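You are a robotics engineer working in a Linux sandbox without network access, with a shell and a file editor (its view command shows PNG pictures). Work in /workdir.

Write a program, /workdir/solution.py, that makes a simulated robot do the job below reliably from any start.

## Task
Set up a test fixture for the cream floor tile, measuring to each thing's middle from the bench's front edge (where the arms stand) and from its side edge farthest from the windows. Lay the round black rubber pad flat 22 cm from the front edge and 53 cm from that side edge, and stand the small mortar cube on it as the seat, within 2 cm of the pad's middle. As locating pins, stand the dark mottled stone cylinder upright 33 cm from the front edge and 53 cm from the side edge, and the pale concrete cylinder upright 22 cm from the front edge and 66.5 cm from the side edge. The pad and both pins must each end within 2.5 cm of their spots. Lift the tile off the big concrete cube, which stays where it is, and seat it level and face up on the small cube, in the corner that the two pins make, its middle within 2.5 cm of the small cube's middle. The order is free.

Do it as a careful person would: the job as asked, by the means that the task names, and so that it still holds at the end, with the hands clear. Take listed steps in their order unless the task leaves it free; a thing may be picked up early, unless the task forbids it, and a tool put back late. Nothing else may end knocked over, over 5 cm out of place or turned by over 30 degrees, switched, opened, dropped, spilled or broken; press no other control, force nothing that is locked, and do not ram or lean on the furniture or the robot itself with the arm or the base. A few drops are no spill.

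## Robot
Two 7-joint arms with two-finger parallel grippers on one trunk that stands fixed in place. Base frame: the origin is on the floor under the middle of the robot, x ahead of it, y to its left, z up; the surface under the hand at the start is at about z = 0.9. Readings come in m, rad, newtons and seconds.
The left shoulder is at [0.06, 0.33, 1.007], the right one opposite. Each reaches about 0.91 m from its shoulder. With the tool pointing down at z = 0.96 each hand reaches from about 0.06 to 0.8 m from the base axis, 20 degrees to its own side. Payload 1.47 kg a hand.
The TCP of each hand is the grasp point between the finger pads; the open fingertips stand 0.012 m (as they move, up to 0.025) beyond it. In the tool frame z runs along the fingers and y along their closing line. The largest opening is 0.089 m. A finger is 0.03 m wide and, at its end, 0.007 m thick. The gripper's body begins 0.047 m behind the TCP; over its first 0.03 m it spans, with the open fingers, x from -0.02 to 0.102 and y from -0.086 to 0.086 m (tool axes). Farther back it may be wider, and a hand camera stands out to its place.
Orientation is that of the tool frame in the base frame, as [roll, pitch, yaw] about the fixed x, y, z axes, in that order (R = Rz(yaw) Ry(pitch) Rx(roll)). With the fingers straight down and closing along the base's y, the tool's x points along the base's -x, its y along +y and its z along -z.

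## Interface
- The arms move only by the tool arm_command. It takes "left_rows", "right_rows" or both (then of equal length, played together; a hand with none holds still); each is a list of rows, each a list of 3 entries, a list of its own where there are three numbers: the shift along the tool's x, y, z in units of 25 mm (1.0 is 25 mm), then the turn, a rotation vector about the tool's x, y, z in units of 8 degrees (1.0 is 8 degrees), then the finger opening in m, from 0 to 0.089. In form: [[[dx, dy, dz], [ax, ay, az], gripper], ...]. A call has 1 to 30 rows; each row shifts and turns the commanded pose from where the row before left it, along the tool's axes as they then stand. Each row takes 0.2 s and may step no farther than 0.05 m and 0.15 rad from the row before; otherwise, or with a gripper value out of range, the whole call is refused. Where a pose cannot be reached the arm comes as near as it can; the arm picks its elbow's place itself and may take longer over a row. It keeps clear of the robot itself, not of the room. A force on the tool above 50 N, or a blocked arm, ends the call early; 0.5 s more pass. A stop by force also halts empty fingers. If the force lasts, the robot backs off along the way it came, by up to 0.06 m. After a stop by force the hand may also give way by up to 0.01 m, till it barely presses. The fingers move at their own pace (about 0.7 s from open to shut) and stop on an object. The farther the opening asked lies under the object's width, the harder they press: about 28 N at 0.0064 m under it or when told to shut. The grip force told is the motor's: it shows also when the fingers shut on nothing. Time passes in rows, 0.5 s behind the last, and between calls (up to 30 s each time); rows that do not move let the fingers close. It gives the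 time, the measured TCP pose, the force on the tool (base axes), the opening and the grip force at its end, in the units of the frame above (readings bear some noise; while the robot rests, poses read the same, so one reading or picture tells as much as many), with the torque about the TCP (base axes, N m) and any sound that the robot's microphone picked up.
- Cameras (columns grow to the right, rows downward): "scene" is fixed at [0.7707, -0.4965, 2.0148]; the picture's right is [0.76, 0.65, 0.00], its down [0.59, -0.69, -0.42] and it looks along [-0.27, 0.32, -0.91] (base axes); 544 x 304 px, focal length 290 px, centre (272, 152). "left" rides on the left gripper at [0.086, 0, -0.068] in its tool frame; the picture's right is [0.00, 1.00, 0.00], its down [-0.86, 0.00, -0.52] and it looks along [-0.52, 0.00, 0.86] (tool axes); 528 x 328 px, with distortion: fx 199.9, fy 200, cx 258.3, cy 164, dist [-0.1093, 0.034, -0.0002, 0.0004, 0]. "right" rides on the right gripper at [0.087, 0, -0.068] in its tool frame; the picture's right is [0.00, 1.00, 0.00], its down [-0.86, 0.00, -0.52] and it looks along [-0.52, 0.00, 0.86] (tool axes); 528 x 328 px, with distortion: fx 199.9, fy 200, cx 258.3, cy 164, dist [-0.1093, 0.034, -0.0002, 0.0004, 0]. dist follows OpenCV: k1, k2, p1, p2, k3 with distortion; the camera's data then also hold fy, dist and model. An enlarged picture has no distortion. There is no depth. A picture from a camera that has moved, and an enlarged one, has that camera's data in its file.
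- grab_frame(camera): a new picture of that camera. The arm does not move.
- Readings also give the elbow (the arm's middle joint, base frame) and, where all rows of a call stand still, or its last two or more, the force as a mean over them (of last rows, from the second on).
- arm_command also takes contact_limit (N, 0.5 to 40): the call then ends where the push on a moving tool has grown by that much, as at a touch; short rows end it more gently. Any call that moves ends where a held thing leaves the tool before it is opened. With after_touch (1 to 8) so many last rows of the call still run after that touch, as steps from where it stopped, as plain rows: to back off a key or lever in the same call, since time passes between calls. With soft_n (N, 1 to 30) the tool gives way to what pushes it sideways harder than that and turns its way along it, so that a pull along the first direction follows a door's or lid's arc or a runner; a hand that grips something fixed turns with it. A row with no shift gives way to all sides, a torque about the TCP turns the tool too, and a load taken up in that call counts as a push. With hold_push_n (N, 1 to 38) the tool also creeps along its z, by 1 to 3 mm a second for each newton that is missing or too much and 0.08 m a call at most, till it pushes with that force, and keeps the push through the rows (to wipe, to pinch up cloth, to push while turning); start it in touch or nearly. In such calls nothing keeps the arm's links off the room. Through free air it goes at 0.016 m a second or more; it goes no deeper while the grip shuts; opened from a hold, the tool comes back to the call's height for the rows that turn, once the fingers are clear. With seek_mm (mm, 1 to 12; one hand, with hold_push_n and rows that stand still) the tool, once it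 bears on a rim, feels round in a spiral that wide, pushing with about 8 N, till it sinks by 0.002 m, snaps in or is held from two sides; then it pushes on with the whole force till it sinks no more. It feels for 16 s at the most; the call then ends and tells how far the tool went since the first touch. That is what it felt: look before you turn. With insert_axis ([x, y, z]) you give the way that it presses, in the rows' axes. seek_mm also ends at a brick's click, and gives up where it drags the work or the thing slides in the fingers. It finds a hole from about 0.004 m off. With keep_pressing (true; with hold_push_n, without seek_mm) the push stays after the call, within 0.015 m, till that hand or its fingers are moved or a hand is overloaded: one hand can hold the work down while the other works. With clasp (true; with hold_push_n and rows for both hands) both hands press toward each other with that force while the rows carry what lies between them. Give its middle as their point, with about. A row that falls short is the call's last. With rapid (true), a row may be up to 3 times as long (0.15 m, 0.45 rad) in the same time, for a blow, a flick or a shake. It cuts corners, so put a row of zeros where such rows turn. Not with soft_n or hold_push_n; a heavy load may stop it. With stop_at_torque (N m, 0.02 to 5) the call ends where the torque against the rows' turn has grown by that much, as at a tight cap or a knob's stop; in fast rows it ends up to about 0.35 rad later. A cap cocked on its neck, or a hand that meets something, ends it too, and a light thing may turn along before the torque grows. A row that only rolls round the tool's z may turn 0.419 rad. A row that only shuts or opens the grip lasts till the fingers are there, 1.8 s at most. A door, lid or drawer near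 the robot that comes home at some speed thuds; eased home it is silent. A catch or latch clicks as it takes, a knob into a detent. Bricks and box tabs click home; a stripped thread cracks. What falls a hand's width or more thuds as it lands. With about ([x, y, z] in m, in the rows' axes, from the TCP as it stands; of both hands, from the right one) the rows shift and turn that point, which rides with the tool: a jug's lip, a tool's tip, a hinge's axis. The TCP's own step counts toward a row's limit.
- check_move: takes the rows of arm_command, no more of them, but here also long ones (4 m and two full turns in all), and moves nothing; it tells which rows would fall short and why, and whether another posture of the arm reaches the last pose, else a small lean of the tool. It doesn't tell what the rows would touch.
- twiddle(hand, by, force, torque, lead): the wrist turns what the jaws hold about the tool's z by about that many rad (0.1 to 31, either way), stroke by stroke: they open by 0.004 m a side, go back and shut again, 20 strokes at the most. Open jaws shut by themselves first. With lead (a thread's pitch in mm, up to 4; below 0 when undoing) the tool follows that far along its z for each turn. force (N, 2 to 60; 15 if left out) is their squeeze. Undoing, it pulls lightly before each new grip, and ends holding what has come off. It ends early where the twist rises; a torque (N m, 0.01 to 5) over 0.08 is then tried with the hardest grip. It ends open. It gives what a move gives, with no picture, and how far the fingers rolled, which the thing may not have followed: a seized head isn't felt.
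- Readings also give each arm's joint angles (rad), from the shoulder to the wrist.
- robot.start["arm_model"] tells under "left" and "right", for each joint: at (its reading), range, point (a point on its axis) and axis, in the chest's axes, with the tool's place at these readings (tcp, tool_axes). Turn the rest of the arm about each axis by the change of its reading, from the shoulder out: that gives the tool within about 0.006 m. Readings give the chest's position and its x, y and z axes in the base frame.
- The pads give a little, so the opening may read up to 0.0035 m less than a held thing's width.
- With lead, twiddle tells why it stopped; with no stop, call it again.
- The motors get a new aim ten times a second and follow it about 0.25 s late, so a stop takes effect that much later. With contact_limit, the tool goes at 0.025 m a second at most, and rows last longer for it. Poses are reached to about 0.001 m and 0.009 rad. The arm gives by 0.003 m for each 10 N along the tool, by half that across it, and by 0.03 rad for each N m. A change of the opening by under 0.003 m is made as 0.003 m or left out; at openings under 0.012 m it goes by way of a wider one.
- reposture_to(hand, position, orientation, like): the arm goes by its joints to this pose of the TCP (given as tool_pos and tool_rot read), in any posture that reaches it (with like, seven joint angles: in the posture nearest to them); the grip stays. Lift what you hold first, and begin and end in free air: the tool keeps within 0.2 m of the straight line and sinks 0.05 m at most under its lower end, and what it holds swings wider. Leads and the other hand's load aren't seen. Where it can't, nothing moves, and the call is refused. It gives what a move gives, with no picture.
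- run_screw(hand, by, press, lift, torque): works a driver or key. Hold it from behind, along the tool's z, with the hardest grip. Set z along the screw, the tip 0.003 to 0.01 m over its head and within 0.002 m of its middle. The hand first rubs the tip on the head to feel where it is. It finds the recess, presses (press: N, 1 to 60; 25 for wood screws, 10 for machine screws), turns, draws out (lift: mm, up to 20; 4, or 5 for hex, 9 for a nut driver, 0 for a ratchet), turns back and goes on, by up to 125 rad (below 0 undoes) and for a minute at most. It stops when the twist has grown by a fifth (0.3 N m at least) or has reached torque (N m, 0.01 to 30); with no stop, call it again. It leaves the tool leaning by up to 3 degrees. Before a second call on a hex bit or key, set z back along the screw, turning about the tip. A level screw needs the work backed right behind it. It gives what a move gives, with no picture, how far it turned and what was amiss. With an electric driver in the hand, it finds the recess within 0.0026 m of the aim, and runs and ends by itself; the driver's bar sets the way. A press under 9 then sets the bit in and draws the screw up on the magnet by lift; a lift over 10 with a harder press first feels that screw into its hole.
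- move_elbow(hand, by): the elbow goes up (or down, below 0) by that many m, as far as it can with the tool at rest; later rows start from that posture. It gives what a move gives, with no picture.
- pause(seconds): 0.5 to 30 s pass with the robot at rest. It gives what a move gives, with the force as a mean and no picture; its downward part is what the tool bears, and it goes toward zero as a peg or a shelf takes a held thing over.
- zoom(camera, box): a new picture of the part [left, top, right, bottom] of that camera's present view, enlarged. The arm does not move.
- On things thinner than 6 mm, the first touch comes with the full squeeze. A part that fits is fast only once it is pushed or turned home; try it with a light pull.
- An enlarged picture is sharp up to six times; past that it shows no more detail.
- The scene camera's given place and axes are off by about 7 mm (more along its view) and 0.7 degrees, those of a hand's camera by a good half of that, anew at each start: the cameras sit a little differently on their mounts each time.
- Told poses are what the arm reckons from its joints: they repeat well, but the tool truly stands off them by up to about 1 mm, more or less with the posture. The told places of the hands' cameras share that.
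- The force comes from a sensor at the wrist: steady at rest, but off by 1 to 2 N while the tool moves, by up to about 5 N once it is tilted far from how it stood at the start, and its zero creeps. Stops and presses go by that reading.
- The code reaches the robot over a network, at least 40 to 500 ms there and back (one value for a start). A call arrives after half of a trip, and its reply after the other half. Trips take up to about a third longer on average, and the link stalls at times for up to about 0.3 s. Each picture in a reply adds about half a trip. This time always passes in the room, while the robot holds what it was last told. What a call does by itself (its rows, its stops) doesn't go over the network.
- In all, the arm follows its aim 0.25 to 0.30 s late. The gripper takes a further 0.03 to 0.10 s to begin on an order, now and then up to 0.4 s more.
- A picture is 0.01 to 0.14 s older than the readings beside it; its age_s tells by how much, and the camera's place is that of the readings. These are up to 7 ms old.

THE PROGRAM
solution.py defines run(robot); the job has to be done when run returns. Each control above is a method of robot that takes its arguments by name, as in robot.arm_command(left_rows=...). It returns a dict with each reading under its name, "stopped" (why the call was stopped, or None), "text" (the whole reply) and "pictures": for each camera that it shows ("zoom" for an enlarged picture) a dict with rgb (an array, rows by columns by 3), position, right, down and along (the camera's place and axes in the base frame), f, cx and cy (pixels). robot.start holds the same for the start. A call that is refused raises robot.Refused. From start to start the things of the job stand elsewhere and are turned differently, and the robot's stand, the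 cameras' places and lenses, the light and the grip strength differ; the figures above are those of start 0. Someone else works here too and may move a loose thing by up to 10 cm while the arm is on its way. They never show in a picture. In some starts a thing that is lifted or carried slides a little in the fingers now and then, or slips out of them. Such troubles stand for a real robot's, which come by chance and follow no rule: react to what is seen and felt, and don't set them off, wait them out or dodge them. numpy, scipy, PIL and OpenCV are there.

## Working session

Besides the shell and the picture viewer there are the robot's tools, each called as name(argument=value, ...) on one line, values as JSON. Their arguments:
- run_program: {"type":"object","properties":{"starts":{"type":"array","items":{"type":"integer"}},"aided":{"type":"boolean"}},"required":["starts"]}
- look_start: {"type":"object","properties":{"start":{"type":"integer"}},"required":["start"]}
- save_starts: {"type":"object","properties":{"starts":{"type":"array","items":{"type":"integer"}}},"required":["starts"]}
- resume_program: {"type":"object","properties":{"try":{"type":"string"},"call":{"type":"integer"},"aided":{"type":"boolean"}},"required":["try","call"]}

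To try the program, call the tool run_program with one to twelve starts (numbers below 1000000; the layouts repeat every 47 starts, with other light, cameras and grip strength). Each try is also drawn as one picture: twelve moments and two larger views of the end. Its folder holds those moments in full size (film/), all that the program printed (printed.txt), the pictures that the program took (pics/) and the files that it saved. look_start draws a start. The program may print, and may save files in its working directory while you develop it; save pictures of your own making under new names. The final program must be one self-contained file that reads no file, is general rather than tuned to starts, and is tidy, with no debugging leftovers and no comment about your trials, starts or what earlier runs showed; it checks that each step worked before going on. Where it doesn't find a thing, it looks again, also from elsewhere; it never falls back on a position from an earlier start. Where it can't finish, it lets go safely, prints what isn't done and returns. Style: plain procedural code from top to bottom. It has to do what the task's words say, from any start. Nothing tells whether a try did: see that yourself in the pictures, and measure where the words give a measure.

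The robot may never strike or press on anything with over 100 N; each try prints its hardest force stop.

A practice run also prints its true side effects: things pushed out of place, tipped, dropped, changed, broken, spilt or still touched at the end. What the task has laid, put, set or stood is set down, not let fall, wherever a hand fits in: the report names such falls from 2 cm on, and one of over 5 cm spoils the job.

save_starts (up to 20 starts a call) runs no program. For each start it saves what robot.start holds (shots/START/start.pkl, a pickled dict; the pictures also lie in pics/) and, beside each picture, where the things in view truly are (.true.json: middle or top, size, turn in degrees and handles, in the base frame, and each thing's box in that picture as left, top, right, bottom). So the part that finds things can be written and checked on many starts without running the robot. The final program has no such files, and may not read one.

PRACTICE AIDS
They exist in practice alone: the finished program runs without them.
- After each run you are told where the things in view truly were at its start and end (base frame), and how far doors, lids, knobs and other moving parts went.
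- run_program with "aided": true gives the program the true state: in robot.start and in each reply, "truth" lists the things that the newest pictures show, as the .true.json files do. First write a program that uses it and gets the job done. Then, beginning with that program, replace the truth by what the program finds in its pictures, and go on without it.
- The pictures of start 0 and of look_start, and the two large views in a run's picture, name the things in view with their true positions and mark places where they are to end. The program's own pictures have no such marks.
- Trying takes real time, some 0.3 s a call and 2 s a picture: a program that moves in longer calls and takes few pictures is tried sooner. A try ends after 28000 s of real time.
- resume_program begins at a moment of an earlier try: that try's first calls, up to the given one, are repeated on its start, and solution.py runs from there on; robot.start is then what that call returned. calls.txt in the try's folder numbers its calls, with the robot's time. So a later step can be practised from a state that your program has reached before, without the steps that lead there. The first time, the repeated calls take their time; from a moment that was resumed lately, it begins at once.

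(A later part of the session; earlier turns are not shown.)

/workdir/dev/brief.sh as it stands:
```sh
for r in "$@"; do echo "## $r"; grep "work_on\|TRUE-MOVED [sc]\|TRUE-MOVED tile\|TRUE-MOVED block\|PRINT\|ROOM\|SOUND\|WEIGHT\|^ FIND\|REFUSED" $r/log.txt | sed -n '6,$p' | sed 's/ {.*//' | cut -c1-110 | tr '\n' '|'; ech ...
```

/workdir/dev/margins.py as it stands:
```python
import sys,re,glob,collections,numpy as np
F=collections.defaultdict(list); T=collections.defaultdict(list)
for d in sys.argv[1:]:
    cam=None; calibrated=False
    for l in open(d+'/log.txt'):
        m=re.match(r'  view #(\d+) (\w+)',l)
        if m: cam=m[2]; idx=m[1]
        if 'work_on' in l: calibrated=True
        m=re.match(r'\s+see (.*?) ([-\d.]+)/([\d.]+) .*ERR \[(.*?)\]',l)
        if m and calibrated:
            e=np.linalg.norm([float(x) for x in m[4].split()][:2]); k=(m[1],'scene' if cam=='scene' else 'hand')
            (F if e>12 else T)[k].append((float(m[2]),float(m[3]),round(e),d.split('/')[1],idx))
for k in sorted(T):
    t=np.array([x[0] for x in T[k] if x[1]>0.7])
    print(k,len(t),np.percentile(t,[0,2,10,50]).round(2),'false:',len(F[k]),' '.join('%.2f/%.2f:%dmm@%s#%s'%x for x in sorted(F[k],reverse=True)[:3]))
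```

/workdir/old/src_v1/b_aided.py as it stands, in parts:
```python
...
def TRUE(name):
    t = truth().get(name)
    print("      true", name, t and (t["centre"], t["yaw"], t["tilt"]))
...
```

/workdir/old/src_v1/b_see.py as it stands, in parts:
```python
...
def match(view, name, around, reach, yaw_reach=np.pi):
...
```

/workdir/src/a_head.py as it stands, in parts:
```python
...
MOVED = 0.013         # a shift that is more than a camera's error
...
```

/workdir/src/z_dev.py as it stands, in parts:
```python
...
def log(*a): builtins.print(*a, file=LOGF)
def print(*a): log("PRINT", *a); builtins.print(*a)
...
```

View /workdir/runs/020_start125/film.png

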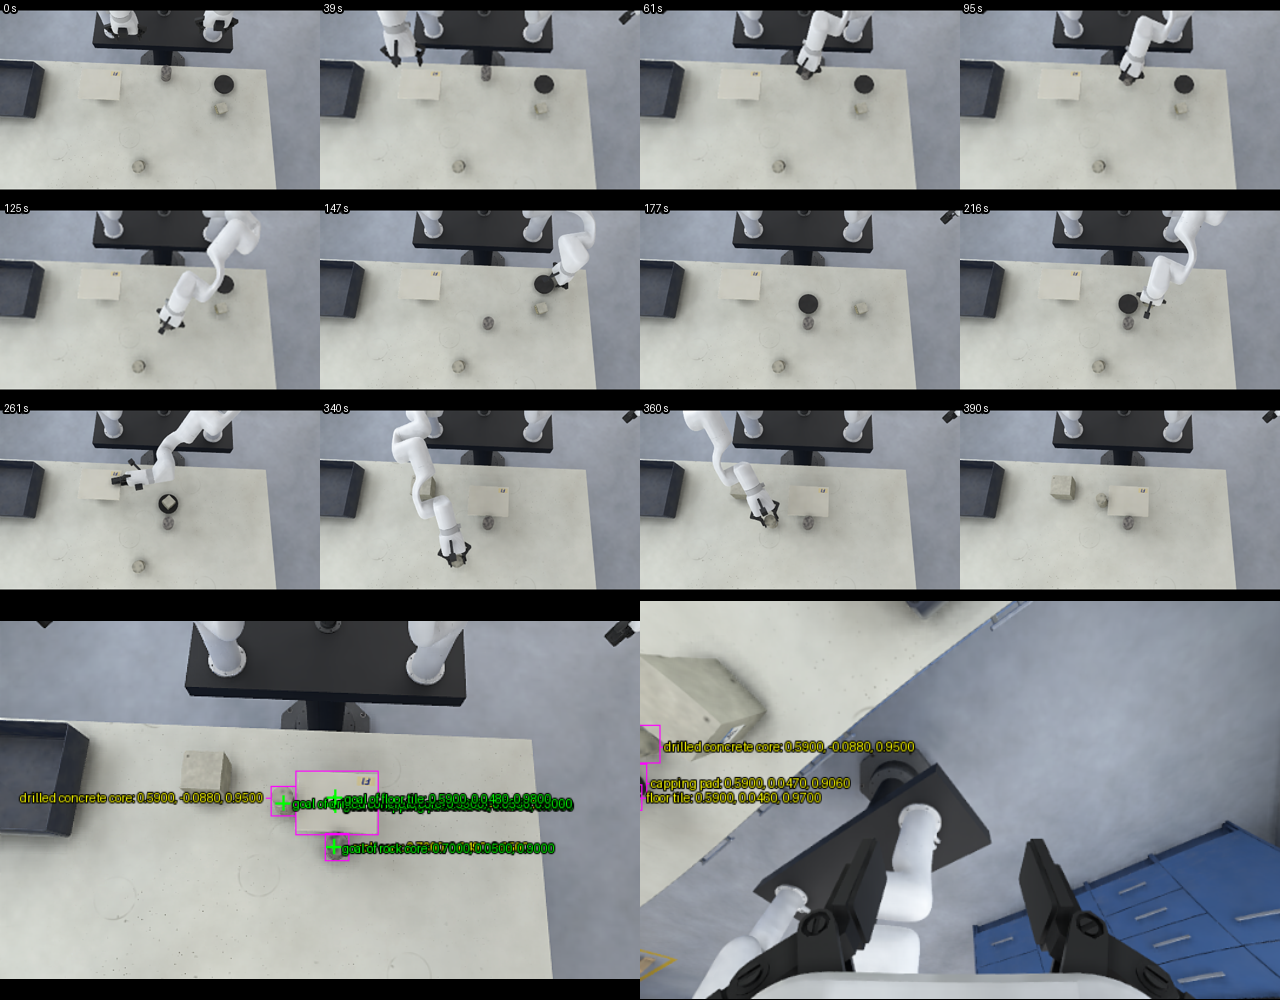

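run_program(starts=[48,49,51,52,53,55,56,57,59,60,61,63], aided=true)

```text
start 48: the program ran to its end; ended at 409 s after 242 calls; force stops 0; side effects: none; picture: runs/021_start48/film.png
truly, at the start (base frame, m): capping pad middle [0.48, 0.268, 0.906], turned 159.0 degrees; far bench top top [1.235, -0.385, 0.9], turned -90.0 degrees; mortar cube middle [0.667, 0.211, 0.925], turned 1.0 degrees; rock core middle [0.554, 0.135, 0.95], turned -166.0 degrees; drilled concrete core middle [0.876, -0.023, 0.95], turned 159.0 degrees; floor tile middle [0.572, -0.39, 1.007], turned -90.0 degrees; concrete cube middle [0.572, -0.39, 0.95], turned -90.0 degrees; far bench front first drawer middle [0.56, 0.165, 0.769], slid to 0.0 (shut 0.0, open 0.38)
truly, at the end (base frame, m): capping pad middle [0.592, -0.048, 0.906], turned 156.0 degrees; far bench top top [1.235, -0.385, 0.9], turned -90.0 degrees; mortar cube middle [0.593, -0.046, 0.938], turned -30.0 degrees; rock core middle [0.704, -0.049, 0.95], turned -165.0 degrees; drilled concrete core middle [0.593, -0.185, 0.95], turned -126.0 degrees; floor tile middle [0.598, -0.05, 0.97], turned -89.0 degrees
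truly, parts that move: far bench front first drawer slides from 0 (shut) to 380 (open) mm: 0 at the start, 0 to 0 on the way, 0 at the end; far bench front second drawer slides from 0 (shut) to 380 (open) mm: 0 at the start, 0 to 0 on the way, 0 at the end
The concrete pin has slipped.
The fixture is set up.

start 49: the program ran to its end; ended at 337 s after 209 calls; force stops 0; side effects: none; picture: runs/021_start49/film.png
truly, at the start (base frame, m): capping pad middle [0.355, 0.163, 0.906], turned -23.0 degrees; far bench top top [1.135, -0.485, 0.9], turned -90.0 degrees; mortar cube middle [0.53, 0.108, 0.925], turned -90.0 degrees; rock core middle [0.562, 0.002, 0.95], turned -21.0 degrees; drilled concrete core middle [0.84, -0.151, 0.95], turned -26.0 degrees; floor tile middle [0.45, -0.482, 1.007], turned -90.0 degrees; concrete cube middle [0.45, -0.482, 0.95], turned -90.0 degrees; far bench front first drawer middle [0.46, 0.065, 0.769], slid to 0.0 (shut 0.0, open 0.38)
truly, at the end (base frame, m): capping pad middle [0.49, -0.155, 0.906], turned -22.0 degrees; mortar cube middle [0.493, -0.154, 0.938], turned -60.0 degrees; rock core middle [0.601, -0.155, 0.95], turned -36.0 degrees; drilled concrete core middle [0.49, -0.291, 0.95], turned 53.0 degrees; floor tile middle [0.492, -0.156, 0.97], turned -91.0 degrees; concrete cube middle [0.45, -0.482, 0.95], turned -90.0 degrees
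truly, parts that move: far bench front first drawer slides from 0 (shut) to 380 (open) mm: 0 at the start, 0 to 0 on the way, 0 at the end; far bench front second drawer slides from 0 (shut) to 380 (open) mm: 0 at the start, 0 to 0 on the way, 0 at the end
The concrete pin has slipped.
The fixture is set up.

start 51: the program ran to its end; ended at 330 s after 195 calls; force stops 0; side effects: none; picture: runs/021_start51/film.png
truly, at the start (base frame, m): capping pad middle [0.395, 0.301, 0.906], turned 11.0 degrees; mortar cube middle [0.606, 0.237, 0.925], turned 109.0 degrees; rock core middle [0.345, 0.03, 0.95], turned 18.0 degrees; drilled concrete core middle [0.896, -0.308, 0.95], turned -145.0 degrees; floor tile middle [0.518, -0.34, 1.007], turned -90.0 degrees; concrete cube middle [0.518, -0.34, 0.95], turned -90.0 degrees; far bench front second drawer middle [0.51, -0.335, 0.769], slid to 0.0 (shut 0.0, open 0.38)
truly, at the end (base frame, m): capping pad middle [0.541, 0.001, 0.906], turned 6.0 degrees; mortar cube middle [0.539, 0.003, 0.938], turned 44.0 degrees; rock core middle [0.652, 0.001, 0.95], turned 34.0 degrees; drilled concrete core middle [0.544, -0.131, 0.95], turned -54.0 degrees; floor tile middle [0.542, -0.001, 0.97], turned -90.0 degrees
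truly, parts that move: far bench front second drawer slides from 0 (shut) to 380 (open) mm: 0 at the start, 0 to 0 on the way, 0 at the end; far bench front first drawer slides from 0 (shut) to 380 (open) mm: 0 at the start, 0 to 0 on the way, 0 at the end
The fixture is set up.

start 52: the program ran to its end; ended at 413 s after 225 calls; force stops 0; side effects: none; picture: runs/021_start52/film.png
truly, at the start (base frame, m): capping pad middle [0.485, 0.293, 0.906], turned 57.0 degrees; far bench top top [1.285, -0.335, 0.9], turned -90.0 degrees; mortar cube middle [0.632, 0.267, 0.925], turned -144.0 degrees; rock core middle [0.558, 0.13, 0.95], turned 170.0 degrees; drilled concrete core middle [0.761, -0.271, 0.95], turned -28.0 degrees; floor tile middle [0.6, -0.321, 1.007], turned -90.0 degrees; concrete cube middle [0.6, -0.321, 0.95], turned -90.0 degrees
truly, at the end (base frame, m): capping pad middle [0.642, 0.0, 0.906], turned 53.0 degrees; mortar cube middle [0.639, 0.002, 0.938], turned -120.0 degrees; rock core middle [0.751, 0.001, 0.95], turned 157.0 degrees; drilled concrete core middle [0.643, -0.134, 0.95], turned 62.0 degrees; floor tile middle [0.643, -0.002, 0.97], turned -90.0 degrees
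truly, parts that move: far bench front first drawer slides from 0 (shut) to 380 (open) mm: 0 at the start, 0 to 0 on the way, 0 at the end; far bench front second drawer slides from 0 (shut) to 380 (open) mm: 0 at the start, 0 to 0 on the way, 0 at the end
The stone pin has slipped.
The stone pin has slipped.
The cube has slipped.
The fixture is set up.

start 53: the program ran to its end; ended at 416 s after 213 calls; force stops 0; side effects: none; picture: runs/021_start53/film.png
truly, at the start (base frame, m): capping pad middle [0.57, 0.303, 0.906], turned 170.0 degrees; far bench top top [1.335, -0.335, 0.9], turned -90.0 degrees; mortar cube middle [0.765, 0.247, 0.925], turned -3.0 degrees; rock core middle [0.541, 0.133, 0.95], turned -11.0 degrees; drilled concrete core middle [0.85, -0.329, 0.95], turned -10.0 degrees; floor tile middle [0.671, -0.34, 1.007], turned -90.0 degrees
truly, at the end (base frame, m): capping pad middle [0.697, -0.001, 0.906], turned 168.0 degrees; mortar cube middle [0.696, 0.002, 0.938], turned -30.0 degrees; rock core middle [0.807, 0.002, 0.95], turned -10.0 degrees; drilled concrete core middle [0.697, -0.135, 0.95], turned 81.0 degrees; floor tile middle [0.698, -0.003, 0.97], turned -90.0 degrees
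truly, parts that move: far bench front first drawer slides from 0 (shut) to 380 (open) mm: 0 at the start, 0 to 0 on the way, 0 at the end; far bench front second drawer slides from 0 (shut) to 380 (open) mm: 0 at the start, 0 to 0 on the way, 0 at the end
The cube has slipped.
The fixture is set up.

start 55: the program ran to its end; ended at 392 s after 226 calls; force stops 0; side effects: none; picture: runs/021_start55/film.png
truly, at the start (base frame, m): capping pad middle [0.499, 0.296, 0.906], turned 137.0 degrees; mortar cube middle [0.644, 0.25, 0.925], turned -90.0 degrees; rock core middle [0.45, 0.062, 0.95], turned 168.0 degrees; drilled concrete core middle [0.789, 0.097, 0.95], turned -17.0 degrees; floor tile middle [0.564, -0.34, 1.007], turned -90.0 degrees; concrete cube middle [0.564, -0.34, 0.95], turned -90.0 degrees
truly, at the end (base frame, m): rock core middle [0.753, -0.004, 0.95], turned 152.0 degrees; drilled concrete core middle [0.642, -0.141, 0.95], turned -78.0 degrees; floor tile middle [0.644, -0.008, 0.97], turned -90.0 degrees
truly, parts that move: far bench front first drawer slides from 0 (shut) to 380 (open) mm: 0 at the start, 0 to 0 on the way, 0 at the end; far bench front second drawer slides from 0 (shut) to 380 (open) mm: 0 at the start, 0 to 0 on the way, 0 at the end
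The fixture is set up.

start 56: the program ran to its end; ended at 755 s after 418 calls; force stops 0; side effects: none; picture: runs/021_start56/film.png
truly, at the start (base frame, m): capping pad middle [0.344, 0.162, 0.906], turned -95.0 degrees; far bench top top [1.135, -0.485, 0.9], turned -90.0 degrees; mortar cube middle [0.516, 0.105, 0.925], turned 45.0 degrees; rock core middle [0.553, 0.002, 0.95], turned -169.0 degrees; drilled concrete core middle [0.91, -0.28, 0.95], turned -159.0 degrees; floor tile middle [0.473, -0.49, 1.007], turned -90.0 degrees; far bench front first drawer middle [0.46, 0.065, 0.769], slid to 0.0 (shut 0.0, open 0.38); concrete cube middle [0.473, -0.49, 0.95], turned -90.0 degrees
truly, at the end (base frame, m): capping pad middle [0.493, -0.149, 0.906], turned -65.0 degrees; far bench top top [1.135, -0.485, 0.9], turned -90.0 degrees; mortar cube middle [0.492, -0.149, 0.938], turned 30.0 degrees; rock core middle [0.602, -0.15, 0.95], turned 176.0 degrees; drilled concrete core middle [0.494, -0.285, 0.95], turned -173.0 degrees; floor tile middle [0.494, -0.153, 0.97], turned -90.0 degrees; concrete cube middle [0.473, -0.49, 0.95], turned -90.0 degrees
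truly, parts that move: far bench front first drawer slides from 0 (shut) to 380 (open) mm: 0 at the start, 0 to 0 on the way, 0 at the end; far bench front second drawer slides from 0 (shut) to 380 (open) mm: 0 at the start, 0 to 0 on the way, 0 at the end
The cube has slipped.
The cube has slipped.
The concrete pin has slipped.
The concrete pin has slipped.
The concrete pin has slipped.
The fixture is set up.

start 57: the program ran to its end; ended at 319 s after 194 calls; force stops 0; side effects: none; picture: runs/021_start57/film.png
truly, at the start (base frame, m): capping pad middle [0.439, 0.3, 0.906], turned -90.0 degrees; far bench top top [1.185, -0.335, 0.9], turned -90.0 degrees; mortar cube middle [0.581, 0.254, 0.925], turned -33.0 degrees; rock core middle [0.434, -0.026, 0.95], turned -138.0 degrees; drilled concrete core middle [0.832, -0.312, 0.95], turned -41.0 degrees; floor tile middle [0.519, -0.34, 1.007], turned -90.0 degrees; concrete cube middle [0.519, -0.34, 0.95], turned -90.0 degrees
truly, at the end (base frame, m): capping pad middle [0.54, 0.0, 0.906], turned -91.0 degrees; mortar cube middle [0.542, 0.001, 0.938], turned -45.0 degrees; rock core middle [0.651, 0.001, 0.95], turned -143.0 degrees; drilled concrete core middle [0.541, -0.135, 0.95], turned 50.0 degrees; floor tile middle [0.543, -0.003, 0.97], turned -91.0 degrees
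truly, parts that move: far bench front first drawer slides from 0 (shut) to 380 (open) mm: 0 at the start, 0 to 0 on the way, 0 at the end; far bench front second drawer slides from 0 (shut) to 380 (open) mm: 0 at the start, 0 to 0 on the way, 0 at the end
The fixture is set up.

start 59: the program ran to its end; ended at 388 s after 223 calls; force stops 0; side effects: none; picture: runs/021_start59/film.png
truly, at the start (base frame, m): capping pad middle [0.47, 0.25, 0.906], turned -90.0 degrees; far bench top top [1.235, -0.385, 0.9], turned -90.0 degrees; mortar cube middle [0.582, 0.195, 0.925], turned 65.0 degrees; rock core middle [0.406, 0.136, 0.95], turned 12.0 degrees; drilled concrete core middle [0.906, -0.39, 0.95], turned -24.0 degrees; floor tile middle [0.55, -0.39, 1.007], turned -90.0 degrees; concrete cube middle [0.55, -0.39, 0.95], turned -90.0 degrees; far bench front first drawer middle [0.56, 0.165, 0.769], slid to 0.0 (shut 0.0, open 0.38)
truly, at the end (base frame, m): capping pad middle [0.597, -0.047, 0.906], turned -83.0 degrees; far bench top top [1.235, -0.385, 0.9], turned -90.0 degrees; mortar cube middle [0.597, -0.047, 0.938], turned 60.0 degrees; rock core middle [0.707, -0.047, 0.95], turned 12.0 degrees; drilled concrete core middle [0.599, -0.183, 0.95], turned 62.0 degrees; floor tile middle [0.598, -0.051, 0.97], turned -90.0 degrees
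truly, parts that move: far bench front first drawer slides from 0 (shut) to 380 (open) mm: 0 at the start, 0 to 0 on the way, 0 at the end; far bench front second drawer slides from 0 (shut) to 380 (open) mm: 0 at the start, 0 to 0 on the way, 0 at the end
The fixture is set up.

start 60: the program ran to its end; ended at 299 s after 157 calls; force stops 0; side effects: none; picture: runs/021_start60/film.png
truly, at the start (base frame, m): capping pad middle [0.487, 0.309, 0.906], turned -112.0 degrees; far bench top top [1.285, -0.335, 0.9], turned -90.0 degrees; mortar cube middle [0.647, 0.265, 0.925], turned -159.0 degrees; rock core middle [0.608, 0.148, 0.95], turned 128.0 degrees; drilled concrete core middle [0.936, -0.242, 0.95], turned 176.0 degrees; floor tile middle [0.61, -0.34, 1.007], turned -90.0 degrees; concrete cube middle [0.61, -0.34, 0.95], turned -90.0 degrees
truly, at the end (base frame, m): capping pad middle [0.642, 0.0, 0.906], turned -108.0 degrees; mortar cube middle [0.643, 0.001, 0.938], turned 150.0 degrees; rock core middle [0.752, 0.001, 0.95], turned 113.0 degrees; drilled concrete core middle [0.996, -0.202, 0.95], turned 178.0 degrees; floor tile middle [0.644, -0.005, 0.97], turned -89.0 degrees
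truly, parts that move: far bench front first drawer slides from 0 (shut) to 380 (open) mm: 0 at the start, 0 to 0 on the way, 0 at the end; far bench front second drawer slides from 0 (shut) to 380 (open) mm: 0 at the start, 0 to 0 on the way, 0 at the end
Trouble: there is no free way for the concrete pin
Trouble: there is no free way for the concrete pin
Trouble: there is no free way for the concrete pin
Trouble: there is no free way for the concrete pin
Not in place: concrete pin

start 61: the program ran to its end; ended at 312 s after 195 calls; force stops 0; side effects: none; picture: runs/021_start61/film.png
truly, at the start (base frame, m): capping pad middle [0.533, 0.292, 0.906], turned 29.0 degrees; mortar cube middle [0.662, 0.27, 0.925], turned -144.0 degrees; rock core middle [0.458, 0.004, 0.95], turned -178.0 degrees; drilled concrete core middle [0.688, -0.286, 0.95], turned -78.0 degrees; floor tile middle [0.571, -0.34, 1.007], turned -90.0 degrees; concrete cube middle [0.571, -0.34, 0.95], turned -90.0 degrees
truly, at the end (base frame, m): capping pad middle [0.643, -0.002, 0.906], turned 31.0 degrees; mortar cube middle [0.642, -0.001, 0.938], turned -120.0 degrees; rock core middle [0.752, 0.0, 0.95], turned -178.0 degrees; drilled concrete core middle [0.642, -0.136, 0.95], turned 11.0 degrees; floor tile middle [0.643, -0.004, 0.97], turned -90.0 degrees
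truly, parts that move: far bench front first drawer slides from 0 (shut) to 380 (open) mm: 0 at the start, 0 to 0 on the way, 0 at the end; far bench front second drawer slides from 0 (shut) to 380 (open) mm: 0 at the start, 0 to 0 on the way, 0 at the end
The fixture is set up.

start 63: the program ran to its end; ended at 413 s after 203 calls; force stops 0; side effects: none; picture: runs/021_start63/film.png
truly, at the start (base frame, m): capping pad middle [0.481, 0.141, 0.906], turned 82.0 degrees; mortar cube middle [0.606, 0.08, 0.925], turned 103.0 degrees; rock core middle [0.421, -0.156, 0.95], turned 50.0 degrees; drilled concrete core middle [0.779, -0.028, 0.95], turned 10.0 degrees; floor tile middle [0.519, -0.49, 1.007], turned -90.0 degrees; concrete cube middle [0.519, -0.49, 0.95], turned -90.0 degrees
truly, at the end (base frame, m): capping pad middle [0.594, -0.152, 0.906], turned 79.0 degrees; mortar cube middle [0.595, -0.15, 0.938], turned 135.0 degrees; rock core middle [0.7, -0.151, 0.95], turned 35.0 degrees; drilled concrete core middle [0.595, -0.289, 0.95], turned -96.0 degrees; floor tile middle [0.593, -0.155, 0.97], turned -90.0 degrees; concrete cube middle [0.519, -0.49, 0.95], turned -90.0 degrees
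truly, parts that move: far bench front first drawer slides from 0 (shut) to 380 (open) mm: 0 at the start, 0 to 0 on the way, 0 at the end; far bench front second drawer slides from 0 (shut) to 380 (open) mm: 0 at the start, 0 to 0 on the way, 0 at the end
The fixture is set up.
```

```bash
cd /workdir; bash dev/brief.sh runs/021_start{56,60,55,52}; python3 dev/margins.py runs/021_* 2>&1 | tail -20; grep -n "work_on concrete" -A45 runs/021_start60/log.txt | cut -c1-200 | head -70
```

```text
## runs/021_start56
== work_on stone pin| WEIGHT stone pin 6.1|== work_on pad|== work_on cube| WEIGHT cube 2.7|PRINT The cube has slipped.|== work_on cube| WEIGHT cube 3.1|== work_on pad| ROOM cube [380, 370] 0s| WEIGHT cube 2.9|PRINT The cube has slipped.|== work_on cube| WEIGHT cube 3.0|== work_on pad| ROOM cube [380, 370] 0s| WEIGHT cube 2.9|== work_on cube| WEIGHT cube 2.9|== work_on tile| WEIGHT tile 8.7|== work_on concrete pin| WEIGHT concrete pin 5.4|PRINT The concrete pin has slipped.|== work_on concrete pin| WEIGHT concrete pin 5.2|PRINT The concrete pin has slipped.|== work_on concrete pin| WEIGHT concrete pin 5.4|PRINT The concrete pin has slipped.|== work_on concrete pin| WEIGHT concrete pin 5.3|PRINT The fixture is set up.|
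## runs/021_start60
== work_on stone pin| WEIGHT stone pin 6.2|== work_on pad|== work_on cube| WEIGHT cube 2.9|== work_on tile| WEIGHT tile 9.0|== work_on concrete pin|   TRUE-MOVED concrete pin [514, 772] [574, 732] 0.95 178.0 0|== work_on concrete pin|PRINT Trouble: there is no free way for the concrete pin|== work_on concrete pin|PRINT Trouble: there is no free way for the concrete pin|== work_on concrete pin|PRINT Trouble: there is no free way for the concrete pin|== work_on concrete pin|PRINT Trouble: there is no free way for the concrete pin|PRINT Not in place: concrete pin|
## runs/021_start55
== work_on stone pin| WEIGHT stone pin 6.1|== work_on pad|== work_on cube| WEIGHT cube 3.0|== work_on tile| WEIGHT tile 8.8|== work_on concrete pin| WEIGHT concrete pin 5.4|PRINT The fixture is set up.|
## runs/021_start52
== work_on stone pin| WEIGHT stone pin 6.7|PRINT The stone pin has slipped.|== work_on stone pin| WEIGHT stone pin 5.8|PRINT The stone pin has slipped.|== work_on stone pin| WEIGHT stone pin 6.2|== work_on pad|== work_on cube| WEIGHT cube 3.4|PRINT The cube has slipped.|== work_on cube| WEIGHT cube 2.9|== work_on tile| WEIGHT tile 9.1|== work_on concrete pin| WEIGHT concrete pin 5.5|PRINT The fixture is set up.|
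('concrete pin', 'hand') 87 [0.34 0.35 0.41 0.55] false: 5 0.20/0.46:49mm@021_start48#17 0.19/0.45:40mm@021_start63#19 0.13/0.63:130mm@021_start61#47
('concrete pin', 'scene') 262 [0.32 0.37 0.43 0.51] false: 0 
('cube', 'hand') 152 [0.31 0.33 0.35 0.5 ] false: 22 0.34/0.55:100mm@021_start56#129 0.32/0.46:12mm@021_start49#16 0.31/0.42:56mm@021_start59#72
('cube', 'scene') 178 [0.23 0.29 0.36 0.4 ] false: 8 0.27/0.76:13mm@021_start59#34 0.26/0.95:13mm@021_start59#33 0.22/1.00:24mm@021_start52#25
('pad', 'hand') 157 [0.43 0.44 0.49 0.57] false: 17 0.32/0.51:24mm@021_start48#44 0.27/0.42:17mm@021_start61#60 0.23/0.47:14mm@021_start52#66
('pad', 'scene') 186 [0.31 0.6  0.7  0.75] false: 2 0.25/0.50:15mm@021_start53#30 0.12/0.63:25mm@021_start56#79
('stone pin', 'hand') 100 [0.32 0.34 0.41 0.54] false: 56 0.32/0.42:19mm@021_start49#64 0.27/0.63:13mm@021_start49#58 0.25/0.54:17mm@021_start48#63
('stone pin', 'scene') 283 [0.44 0.45 0.48 0.57] false: 0 
('tile', 'hand') 15 [0.25 0.25 0.3  0.5 ] false: 17 0.40/0.42:34mm@021_start55#58 0.39/0.40:38mm@021_start61#66 0.34/0.42:21mm@021_start48#78
('tile', 'scene') 335 [0.24 0.39 0.44 0.56] false: 2 0.40/0.53:118mm@021_start63#65 0.23/0.44:113mm@021_start63#63
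346:== work_on concrete pin {'tile': [223, 532], 'block': [188, 867], 'pad': [220, 529], 'stone pin': [330, 527], 'concrete pin': [521, 766], 'cube': [220, 529]}
347- plan concrete pin [521, 766] -> [220, 665] ('right', 'lean 55', 'yaw', array([-0., 75.]), [[514, 766], [454, 761], [394, 761], [334, 746], [275, 704], [216, 691]]) 0.3s
348- plan concrete pin [521, 766] -> [220, 665] ('right', 'lean 55', 'yaw', array([-0., 75.]), [[514, 766], [454, 761], [394, 761], [334, 746], [275, 704], [216, 691]]) 0.3s
349-   c144 t266.4 right [415, 767] z157 err [-0. -1.  1.] 0.2 F [0.6, -0.2, 0.7] o 0.0888 0.0 
350-  view #54 right c145
351-     see tile none
352-     see pad none
353-     see stone pin none
354-     see concrete pin 0.54/1.00 [512, 771] shift 10 ERR [-2.  1.  0.] next 0.43
355-     see cube none
356- plan concrete pin [512, 771] -> [220, 665] ('right', 'lean 55', 'yaw', array([-0., 75.]), [[505, 771], [449, 763], [389, 763], [329, 748], [270, 706], [211, 693]]) 0.3s
357-   c146 t268.7 right [407, 769] z157 err [-0.  2.  0.] 0.3 F [0.3, 0.1, 0.2] o 0.0888 0.1 
358-  view #55 right c147
359-     see tile none
360-     see pad none
361-     see stone pin none
362-     see concrete pin 0.52/1.00 [512, 771] shift 0 ERR [-2.  1.  0.] next 0.52
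363-     see cube none
364-   TRUE-MOVED concrete pin [514, 772] [574, 732] 0.95 178.0 0
365-   c148 t272.4 right [457, 771] z122 err [ 0. -1. -1.] 0.1 F [0.6, 0.5, 0.5] o 0.0888 0.1 
366-  view #56 right c149
367-     see tile none
368-     see stone pin none
369-     see concrete pin 0.52/1.00 [572, 733] shift 71 ERR [-2. -1.  0.] next 0.21
370-     see cube none
371-   c150 t274.3 right [408, 771] z157 err [ 0.  0. -0.] 0.1 F [0.7, 0.4, 0.4] o 0.0888 0.0 
372-  view #57 right c151
373-     see tile none
374-     see pad none
375-     see stone pin none
376-     see concrete pin 0.57/1.00 [571, 732] shift 1 ERR [-3.  0.  0.] next 0.57
377-     see cube none
378- plan concrete pin [571, 732] -> [220, 665] None 0.1s
379-   c152 t276.4 right [407, 770] z270 err [-1.  1. -0.] 0.0 F [0.7, 0.2, 0.0] o 0.0888 0.0 
380-   c153 t279.1 right [-143, 1130] z350 err [-1.  0.  0.] 0.1 F [0.3, -0.5, -0.2] o 0.0888 0.1 
381-  view #58 scene c154
382-     see tile 0.57/0.96 [220, 532] shift 2 ERR [-2.  3. -0.] next 0.57
383-     see stone pin 0.45/0.82 [322, 527] shift 8 ERR [-8.  2.  0.] next 0.45
384-     see concrete pin 0.58/1.00 [573, 731] shift 2 ERR [-1.  1.  0.] next 0.58
385:== work_on concrete pin {'tile': [223, 532], 'block': [188, 867], 'pad': [220, 529], 'stone pin': [330, 527], 'concrete pin': [571, 732], 'cube': [220, 529]}
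386- plan concrete pin [571, 732] -> [220, 665] None 0.1s
387- plan concrete pin [571, 732] -> [220, 665] None 0.1s
388- plan concrete pin [340, 770] -> [220, 665] ('right', 'lean 20', 'yaw', array([15., 90.]), [[340, 770], [280, 748], [220, 688]]) 0.1s
389- plan concrete pin [340, 820] -> [220, 665] ('right', 'lean 20', 'yaw', array([ 0., 90.]), [[340, 820], [280, 758], [220, 698]]) 0.2s
390- plan concrete pin [340, 870] -> [220, 665] ('right', 'lean 20', 'yaw', array([ 0., 90.]), [[340, 870], [325, 813], [265, 753], [220, 693]]) 0.2s
391- plan concrete pin [380, 770] -> [220, 665] ('right', 'lean 20', 'yaw', array([ 0., 90.]), [[380, 770], [315, 763], [255, 718], [220, 665]]) 0.2s
392- plan concrete pin [380, 820] -> [220, 665] ('right', 'lean 20', 'yaw', array([ 0., 90.]), [[380, 820], [315, 773], [255, 713]]) 0.3s
393- plan concrete pin [340, 920] -> [220, 665] ('right', 'lean 20', 'yaw', array([ 0., 90.]), [[340, 920], [325, 853], [310, 793], [250, 733], [220, 673]]) 0.2s
394- plan concrete pin [380, 720] -> [220, 665] ('right', 'lean 20', 'yaw', array([15., 90.]), [[380, 720], [315, 723], [255, 723], [220, 665]]) 0.2s
395- plan concrete pin [380, 870] -> [220, 665] ('right', 'lean 20', 'yaw', array([ 0., 90.]), [[380, 870], [330, 813], [270, 753], [225, 693]]) 0.2s
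396- plan concrete pin [340, 970] -> [220, 665] ('right', 'lean 20', 'yaw', array([ 0., 90.]), [[340, 970], [325, 908], [325, 848], [295, 788], [250, 728], [220, 668]]) 0.2s
397- plan concrete pin [380, 920] -> [220, 665] ('right', 'lean 20', 'yaw', array([ 0., 90.]), [[380, 920], [360, 853], [315, 793], [255, 733], [225, 673]]) 0.2s
398- plan concrete pin [420, 770] -> [220, 665] ('right', 'lean 30', 'yaw', array([15., 90.]), [[420, 770], [350, 763], [290, 703], [230, 703]]) 0.3s
399- plan concrete pin [420, 820] -> [220, 665] ('right', 'lean 30', 'yaw', array([-0., 90.]), [[420, 820], [350, 773], [290, 728], [230, 698]]) 0.3s
400- plan concrete pin [420, 720] -> [220, 665] ('right', 'lean 30', 'yaw', array([15., 90.]), [[420, 720], [350, 723], [290, 723], [230, 708]]) 0.4s
401- plan concrete pin [420, 870] -> [220, 665] ('right', 'lean 30', 'yaw', array([-0., 90.]), [[420, 870], [365, 813], [305, 753], [245, 708], [220, 665]]) 0.3s
402- plan concrete pin [380, 970] -> [220, 665] ('right', 'lean 20', 'yaw', array([-15.,  90.]), [[380, 970], [360, 908], [360, 848], [300, 788], [255, 728], [220, 665]]) 0.4s
403- plan concrete pin [420, 670] -> [220, 665] ('right', 'lean 35', 'yaw', array([15., 90.]), [[420, 670], [350, 698], [290, 698], [230, 683]]) 0.4s
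404- plan concrete pin [420, 920] -> [220, 665] ('right', 'lean 30', 'yaw', array([-0., 90.]), [[420, 920], [380, 853], [335, 793], [275, 733], [215, 688]]) 0.3s
405- plan concrete pin [460, 770] -> [220, 665] ('right', 'lean 40', 'yaw', array([-0., 90.]), [[460, 770], [400, 763], [340, 718], [280, 703], [220, 688]]) 0.5s
406- plan concrete pin [460, 820] -> [220, 665] ('right', 'lean 40', 'yaw', array([-0., 90.]), [[460, 820], [400, 803], [340, 773], [280, 728], [220, 683]]) 0.9s
407- plan concrete pin [460, 720] -> [220, 665] ('right', 'lean 45', 'yaw', array([15., 90.]), [[459, 720], [399, 723], [339, 723], [279, 723], [220, 694]]) 0.4s
408-PRINT Trouble: there is no free way for the concrete pin
409-  view #59 scene c155
410-     see tile 0.57/0.96 [220, 532] shift 2 ERR [-2.  3. -0.] next 0.57
411-     see stone pin 0.45/0.85 [329, 526] shift 1 ERR [-1.  3.  0.] next 0.45
412-     see concrete pin 0.58/1.00 [573, 730] shift 2 ERR [-1.  2.  0.] next 0.58
413:== work_on concrete pin {'tile': [223, 532], 'block': [188, 867], 'pad': [220, 529], 'stone pin': [330, 527], 'concrete pin': [571, 732], 'cube': [220, 529]}
414- plan concrete pin [571, 732] -> [220, 665] None 0.1s
415- plan concrete pin [571, 732] -> [220, 665] None 0.1s
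```

```bash
cd /workdir && ls runs | wc -l; for r in runs/0*; do [ -f $r/log.txt ] && grep -H "TRUE-MOVED" $r/log.txt | python3 -c "
import sys,re,numpy as np
for l in sys.stdin:
    m=re.match(r'(\S+)/log.txt:\s+TRUE-MOVED (.*?) \[(-?\d+), (-?\d+)\] \[(-?\d+), (-?\d+)\]',l)
    if not m: continue
    a=np.array(list(map(int,m.groups()[2:])));d=a[2:]-a[:2]
    if m.group(2)!='pad' and np.hypot(*d)>35: print(m.group(1),m.group(2),a[:2],d,round(np.hypot(*d)),round(np.degrees(np.arctan2(-d[1],d[0]))))
"; done; cat dev/far.py | head -40
```

```text
83
runs/011_start16 stone pin [ 45 536] [ 35 -39] 52 48
runs/012_start9 stone pin [282 378] [-90 -17] 92 169
runs/013_start11 stone pin [ 34 350] [27 83] 87 -72
runs/013_start13 concrete pin [239 702] [-78  28] 83 -160
runs/014_start22 stone pin [ 67 522] [ 73 -10] 74 8
runs/014_start23 concrete pin [481 754] [ 41 -88] 97 65
runs/015_start24 stone pin [ 85 411] [-25 -44] 51 120
runs/015_start31 concrete pin [535 660] [ 46 -82] 94 61
runs/015_start32 concrete pin [573 734] [-49  56] 74 -131
runs/015_start33 concrete pin [534 737] [ 49 -68] 84 54
runs/020_start127 stone pin [124 354] [-53  71] 89 -127
runs/021_start57 stone pin [113 556] [-57  78] 97 -126
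runs/021_start60 concrete pin [514 772] [ 60 -40] 72 34
# which places of the concrete pin can be handled once the rest is built
import sys
args=sys.argv[1:]; sys.argv=['x']
exec(open('/workdir/dev/evp.py').read().split("if __name__")[0])
for s in map(int,args):
    load(s); out=[]
    while unfinished()[0]!='concrete pin': work_on(None,unfinished())
    built=dict(things); print('layout',s,T.corner(s))
    for D in (0.86,0.88,0.9,0.91,0.92,0.93,0.94):
        row=''
        for y in np.arange(0.2,-0.46,-0.06):
            things.update(built); things['concrete pin']=np.array([0.06+np.sqrt(D*D-(abs(y)-0.33)**2),y,0.95]),np.eye(3); out=[]
            try:
                for _ in range(5):
                    if unfinished(): work_on(None,unfinished())
                row+=' %d'%len(out) if not unfinished() else ' ?'
            except Trouble: row+=' -'
        print(D,row,flush=True)
```

```bash
cd /workdir && grep -n "work_on\|TRUE-MOVED\|ROOM\|PRINT\| plan " runs/021_start56/log.txt | cut -c1-230 | sed -n 1,75p
```

```text
48:== work_on stone pin {'tile': [199, 870], 'block': [199, 870], 'pad': [72, 215], 'stone pin': [280, 376], 'concrete pin': [628, 654], 'cube': [244, 274]}
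49: plan stone pin [280, 376] -> [330, 530] ('right', 'lean 0', 'yaw', array([30., 15.]), [[280, 376], [290, 438], [305, 498]]) 0.3s
50: plan stone pin [280, 376] -> [330, 530] ('right', 'lean 0', 'yaw', array([30., 15.]), [[280, 376], [290, 438], [305, 498]]) 0.3s
51: plan stone pin [280, 376] -> [330, 530] ('right', 'lean 0', 'yaw', array([30., 15.]), [[280, 376], [290, 438], [305, 498]]) 0.2s
112:== work_on pad {'tile': [199, 870], 'block': [199, 870], 'pad': [72, 215], 'stone pin': [330, 529], 'concrete pin': [628, 654], 'cube': [246, 276]}
113: plan pad [72, 215] -> [220, 530] ('right', 'lean 0', 'yaw', array([115., 115.]), [[196, 479]]) 0.0s
114: plan pad [72, 215] -> [220, 530] ('right', 'lean 0', 'yaw', array([115., 115.]), [[196, 479]]) 0.0s
130:   TRUE-MOVED pad [72, 218] [97, 269] 0.906 -92.0 0
138:   TRUE-MOVED pad [97, 269] [128, 333] 0.906 -91.0 0
146:   TRUE-MOVED pad [128, 333] [159, 400] 0.906 -90.0 0
154:   TRUE-MOVED pad [159, 400] [191, 467] 0.906 -90.0 0
162:   TRUE-MOVED pad [191, 467] [220, 531] 0.906 -89.0 0
183:== work_on cube {'tile': [199, 870], 'block': [199, 870], 'pad': [219, 529], 'stone pin': [330, 529], 'concrete pin': [628, 654], 'cube': [246, 276]}
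184: plan cube [246, 276] -> [219, 529] ('right', 'lean 0', 'yaw', array([48., 45.]), [[246, 276], [233, 343], [217, 403], [217, 463], [219, 529]]) 0.3s
185: plan cube [246, 276] -> [219, 529] ('right', 'lean 0', 'yaw', array([48., 45.]), [[246, 276], [233, 343], [217, 403], [217, 463], [219, 529]]) 0.4s
228:PRINT The cube has slipped.
244:== work_on cube {'tile': [199, 870], 'block': [199, 870], 'pad': [221, 528], 'stone pin': [327, 527], 'concrete pin': [628, 654], 'cube': [217, 414]}
245: plan cube [217, 414] -> [221, 528] ('right', 'lean 0', 'yaw', array([29., 45.]), [[217, 414], [219, 471], [221, 528]]) 0.3s
246: plan cube [217, 414] -> [221, 528] ('right', 'lean 0', 'yaw', array([29., 45.]), [[217, 414], [219, 471], [221, 528]]) 0.2s
273:   TRUE-MOVED pad [220, 531] [228, 568] 0.906 -83.0 0
297:== work_on pad {'tile': [199, 870], 'block': [199, 870], 'pad': [228, 564], 'stone pin': [327, 528], 'concrete pin': [628, 654], 'cube': [219, 455]}
298: plan pad [228, 564] -> [220, 530] None 0.1s
299: plan pad [228, 564] -> [220, 530] None 0.1s
300: plan pad [228, 564] -> [220, 530] ('right', 'lean 0', 'yaw', array([103., 103.]), [[232, 585]]) 0.0s
301: plan pad [228, 564] -> [220, 530] None 0.1s
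302: plan pad [228, 564] -> [220, 530] ('right', 'lean 0', 'yaw', array([103., 103.]), [[232, 585]]) 0.0s
303: ROOM cube [380, 370] 0s
304: plan cube [219, 455] -> [380, 370] ('right', 'lean 10', 'yaw', array([30., 30.]), [[219, 455], [270, 398], [330, 383]]) 0.2s
347:PRINT The cube has slipped.
355: plan pad [227, 565] -> [220, 530] ('right', 'lean 0', 'yaw', array([102., 102.]), [[232, 585]]) 0.0s
377:   TRUE-MOVED pad [228, 568] [218, 530] 0.907 -83.0 0
399:== work_on cube {'tile': [199, 870], 'block': [199, 870], 'pad': [218, 530], 'stone pin': [328, 531], 'concrete pin': [628, 654], 'cube': [363, 381]}
400: plan cube [363, 381] -> [218, 530] ('right', 'lean 10', 'yaw', array([30., 30.]), [[363, 381], [306, 380], [245, 425], [215, 485]]) 0.2s
401: plan cube [363, 381] -> [218, 530] ('right', 'lean 10', 'yaw', array([30., 30.]), [[363, 381], [306, 380], [245, 425], [215, 485]]) 0.2s
444:   TRUE-MOVED pad [218, 530] [218, 554] 0.906 -75.0 0
450:   TRUE-MOVED pad [218, 554] [226, 596] 0.906 -65.0 0
474:== work_on pad {'tile': [199, 870], 'block': [199, 870], 'pad': [228, 592], 'stone pin': [327, 528], 'concrete pin': [628, 654], 'cube': [216, 484]}
475: plan pad [228, 592] -> [220, 530] None 0.0s
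476: plan pad [228, 592] -> [220, 530] None 0.0s
477: plan pad [228, 592] -> [220, 530] ('right', 'lean 0', 'yaw', array([97., 97.]), [[227, 586]]) 0.0s
478: plan pad [228, 592] -> [220, 530] None 0.1s
479: plan pad [228, 592] -> [220, 530] ('right', 'lean 0', 'yaw', array([97., 97.]), [[227, 586]]) 0.0s
480: ROOM cube [380, 370] 0s
481: plan cube [216, 484] -> [380, 370] ('right', 'lean 10', 'yaw', array([30., 30.]), [[216, 484], [238, 427], [298, 382], [358, 382]]) 0.3s
540: plan pad [227, 593] -> [220, 530] ('right', 'lean 0', 'yaw', array([96., 96.]), [[226, 586]]) 0.0s
561:   TRUE-MOVED pad [226, 596] [219, 530] 0.906 -65.0 0
583:== work_on cube {'tile': [199, 870], 'block': [199, 870], 'pad': [219, 529], 'stone pin': [328, 531], 'concrete pin': [628, 654], 'cube': [380, 369]}
584: plan cube [380, 369] -> [219, 529] ('right', 'lean 10', 'yaw', array([30., 30.]), [[380, 369], [315, 374], [255, 404], [224, 463], [219, 529]]) 0.2s
585: plan cube [380, 369] -> [219, 529] ('right', 'lean 10', 'yaw', array([30., 30.]), [[380, 369], [315, 374], [255, 404], [224, 463], [219, 529]]) 0.2s
663:== work_on tile {'tile': [199, 870], 'block': [199, 870], 'pad': [220, 528], 'stone pin': [328, 529], 'concrete pin': [628, 654], 'cube': [217, 529]}
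664: plan tile [199, 870] -> [220, 532] ('left', 'lean 90', 'yaw', array([-90., -90.]), [[182, 788]]) 0.0s
721:== work_on concrete pin {'tile': [221, 532], 'block': [199, 870], 'pad': [220, 528], 'stone pin': [329, 529], 'concrete pin': [628, 654], 'cube': [217, 529]}
722: plan concrete pin [628, 654] -> [220, 665] ('right', 'lean 55', 'yaw', array([-0., 60.]), [[621, 654], [552, 660], [492, 660], [432, 660], [372, 691], [313, 708], [253, 707]]) 0.4s
723: plan concrete pin [628, 654] -> [220, 665] ('right', 'lean 55', 'yaw', array([-0., 60.]), [[621, 654], [552, 660], [492, 660], [432, 660], [372, 691], [313, 708], [253, 707]]) 0.4s
730: plan concrete pin [636, 661] -> [220, 665] ('right', 'lean 55', 'yaw', array([-0., 60.]), [[629, 661], [571, 681], [511, 680], [451, 680], [391, 695], [332, 711], [272, 711], [214, 683]]) 0.4s
764:PRINT The concrete pin has slipped.
778:== work_on concrete pin {'tile': [221, 532], 'block': [199, 870], 'pad': [220, 528], 'stone pin': [329, 529], 'concrete pin': [548, 679], 'cube': [217, 529]}
779: plan concrete pin [548, 679] -> [220, 665] ('right', 'lean 20', 'yaw', array([ 0., 90.]), [[548, 679], [489, 688], [429, 687], [369, 687], [309, 702], [249, 702], [220, 665]]) 0.4s
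780: plan concrete pin [548, 679] -> [220, 665] ('right', 'lean 20', 'yaw', array([ 0., 90.]), [[548, 679], [489, 688], [429, 687], [369, 687], [309, 702], [249, 702], [220, 665]]) 0.4s
805:PRINT The concrete pin has slipped.
819:== work_on concrete pin {'tile': [221, 532], 'block': [199, 870], 'pad': [220, 528], 'stone pin': [329, 529], 'concrete pin': [475, 687], 'cube': [217, 529]}
820: plan concrete pin [475, 687] -> [220, 665] ('right', 'lean 10', 'yaw', array([  0., -90.]), [[475, 687], [407, 691], [347, 706], [287, 706], [227, 691]]) 0.4s
821: plan concrete pin [475, 687] -> [220, 665] ('right', 'lean 10', 'yaw', array([  0., -90.]), [[475, 687], [407, 691], [347, 706], [287, 706], [227, 691]]) 0.4s
874:PRINT The concrete pin has slipped.
890:== work_on concrete pin {'tile': [221, 532], 'block': [199, 870], 'pad': [220, 528], 'stone pin': [329, 529], 'concrete pin': [280, 707], 'cube': [217, 529]}
891: plan concrete pin [280, 707] -> [220, 665] ('right', 'lean 0', 'yaw', array([45., 90.]), [[280, 707], [220, 686]]) 0.2s
892: plan concrete pin [280, 707] -> [220, 665] ('right', 'lean 0', 'yaw', array([45., 90.]), [[280, 707], [220, 686]]) 0.2s
956:PRINT The fixture is set up.
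```

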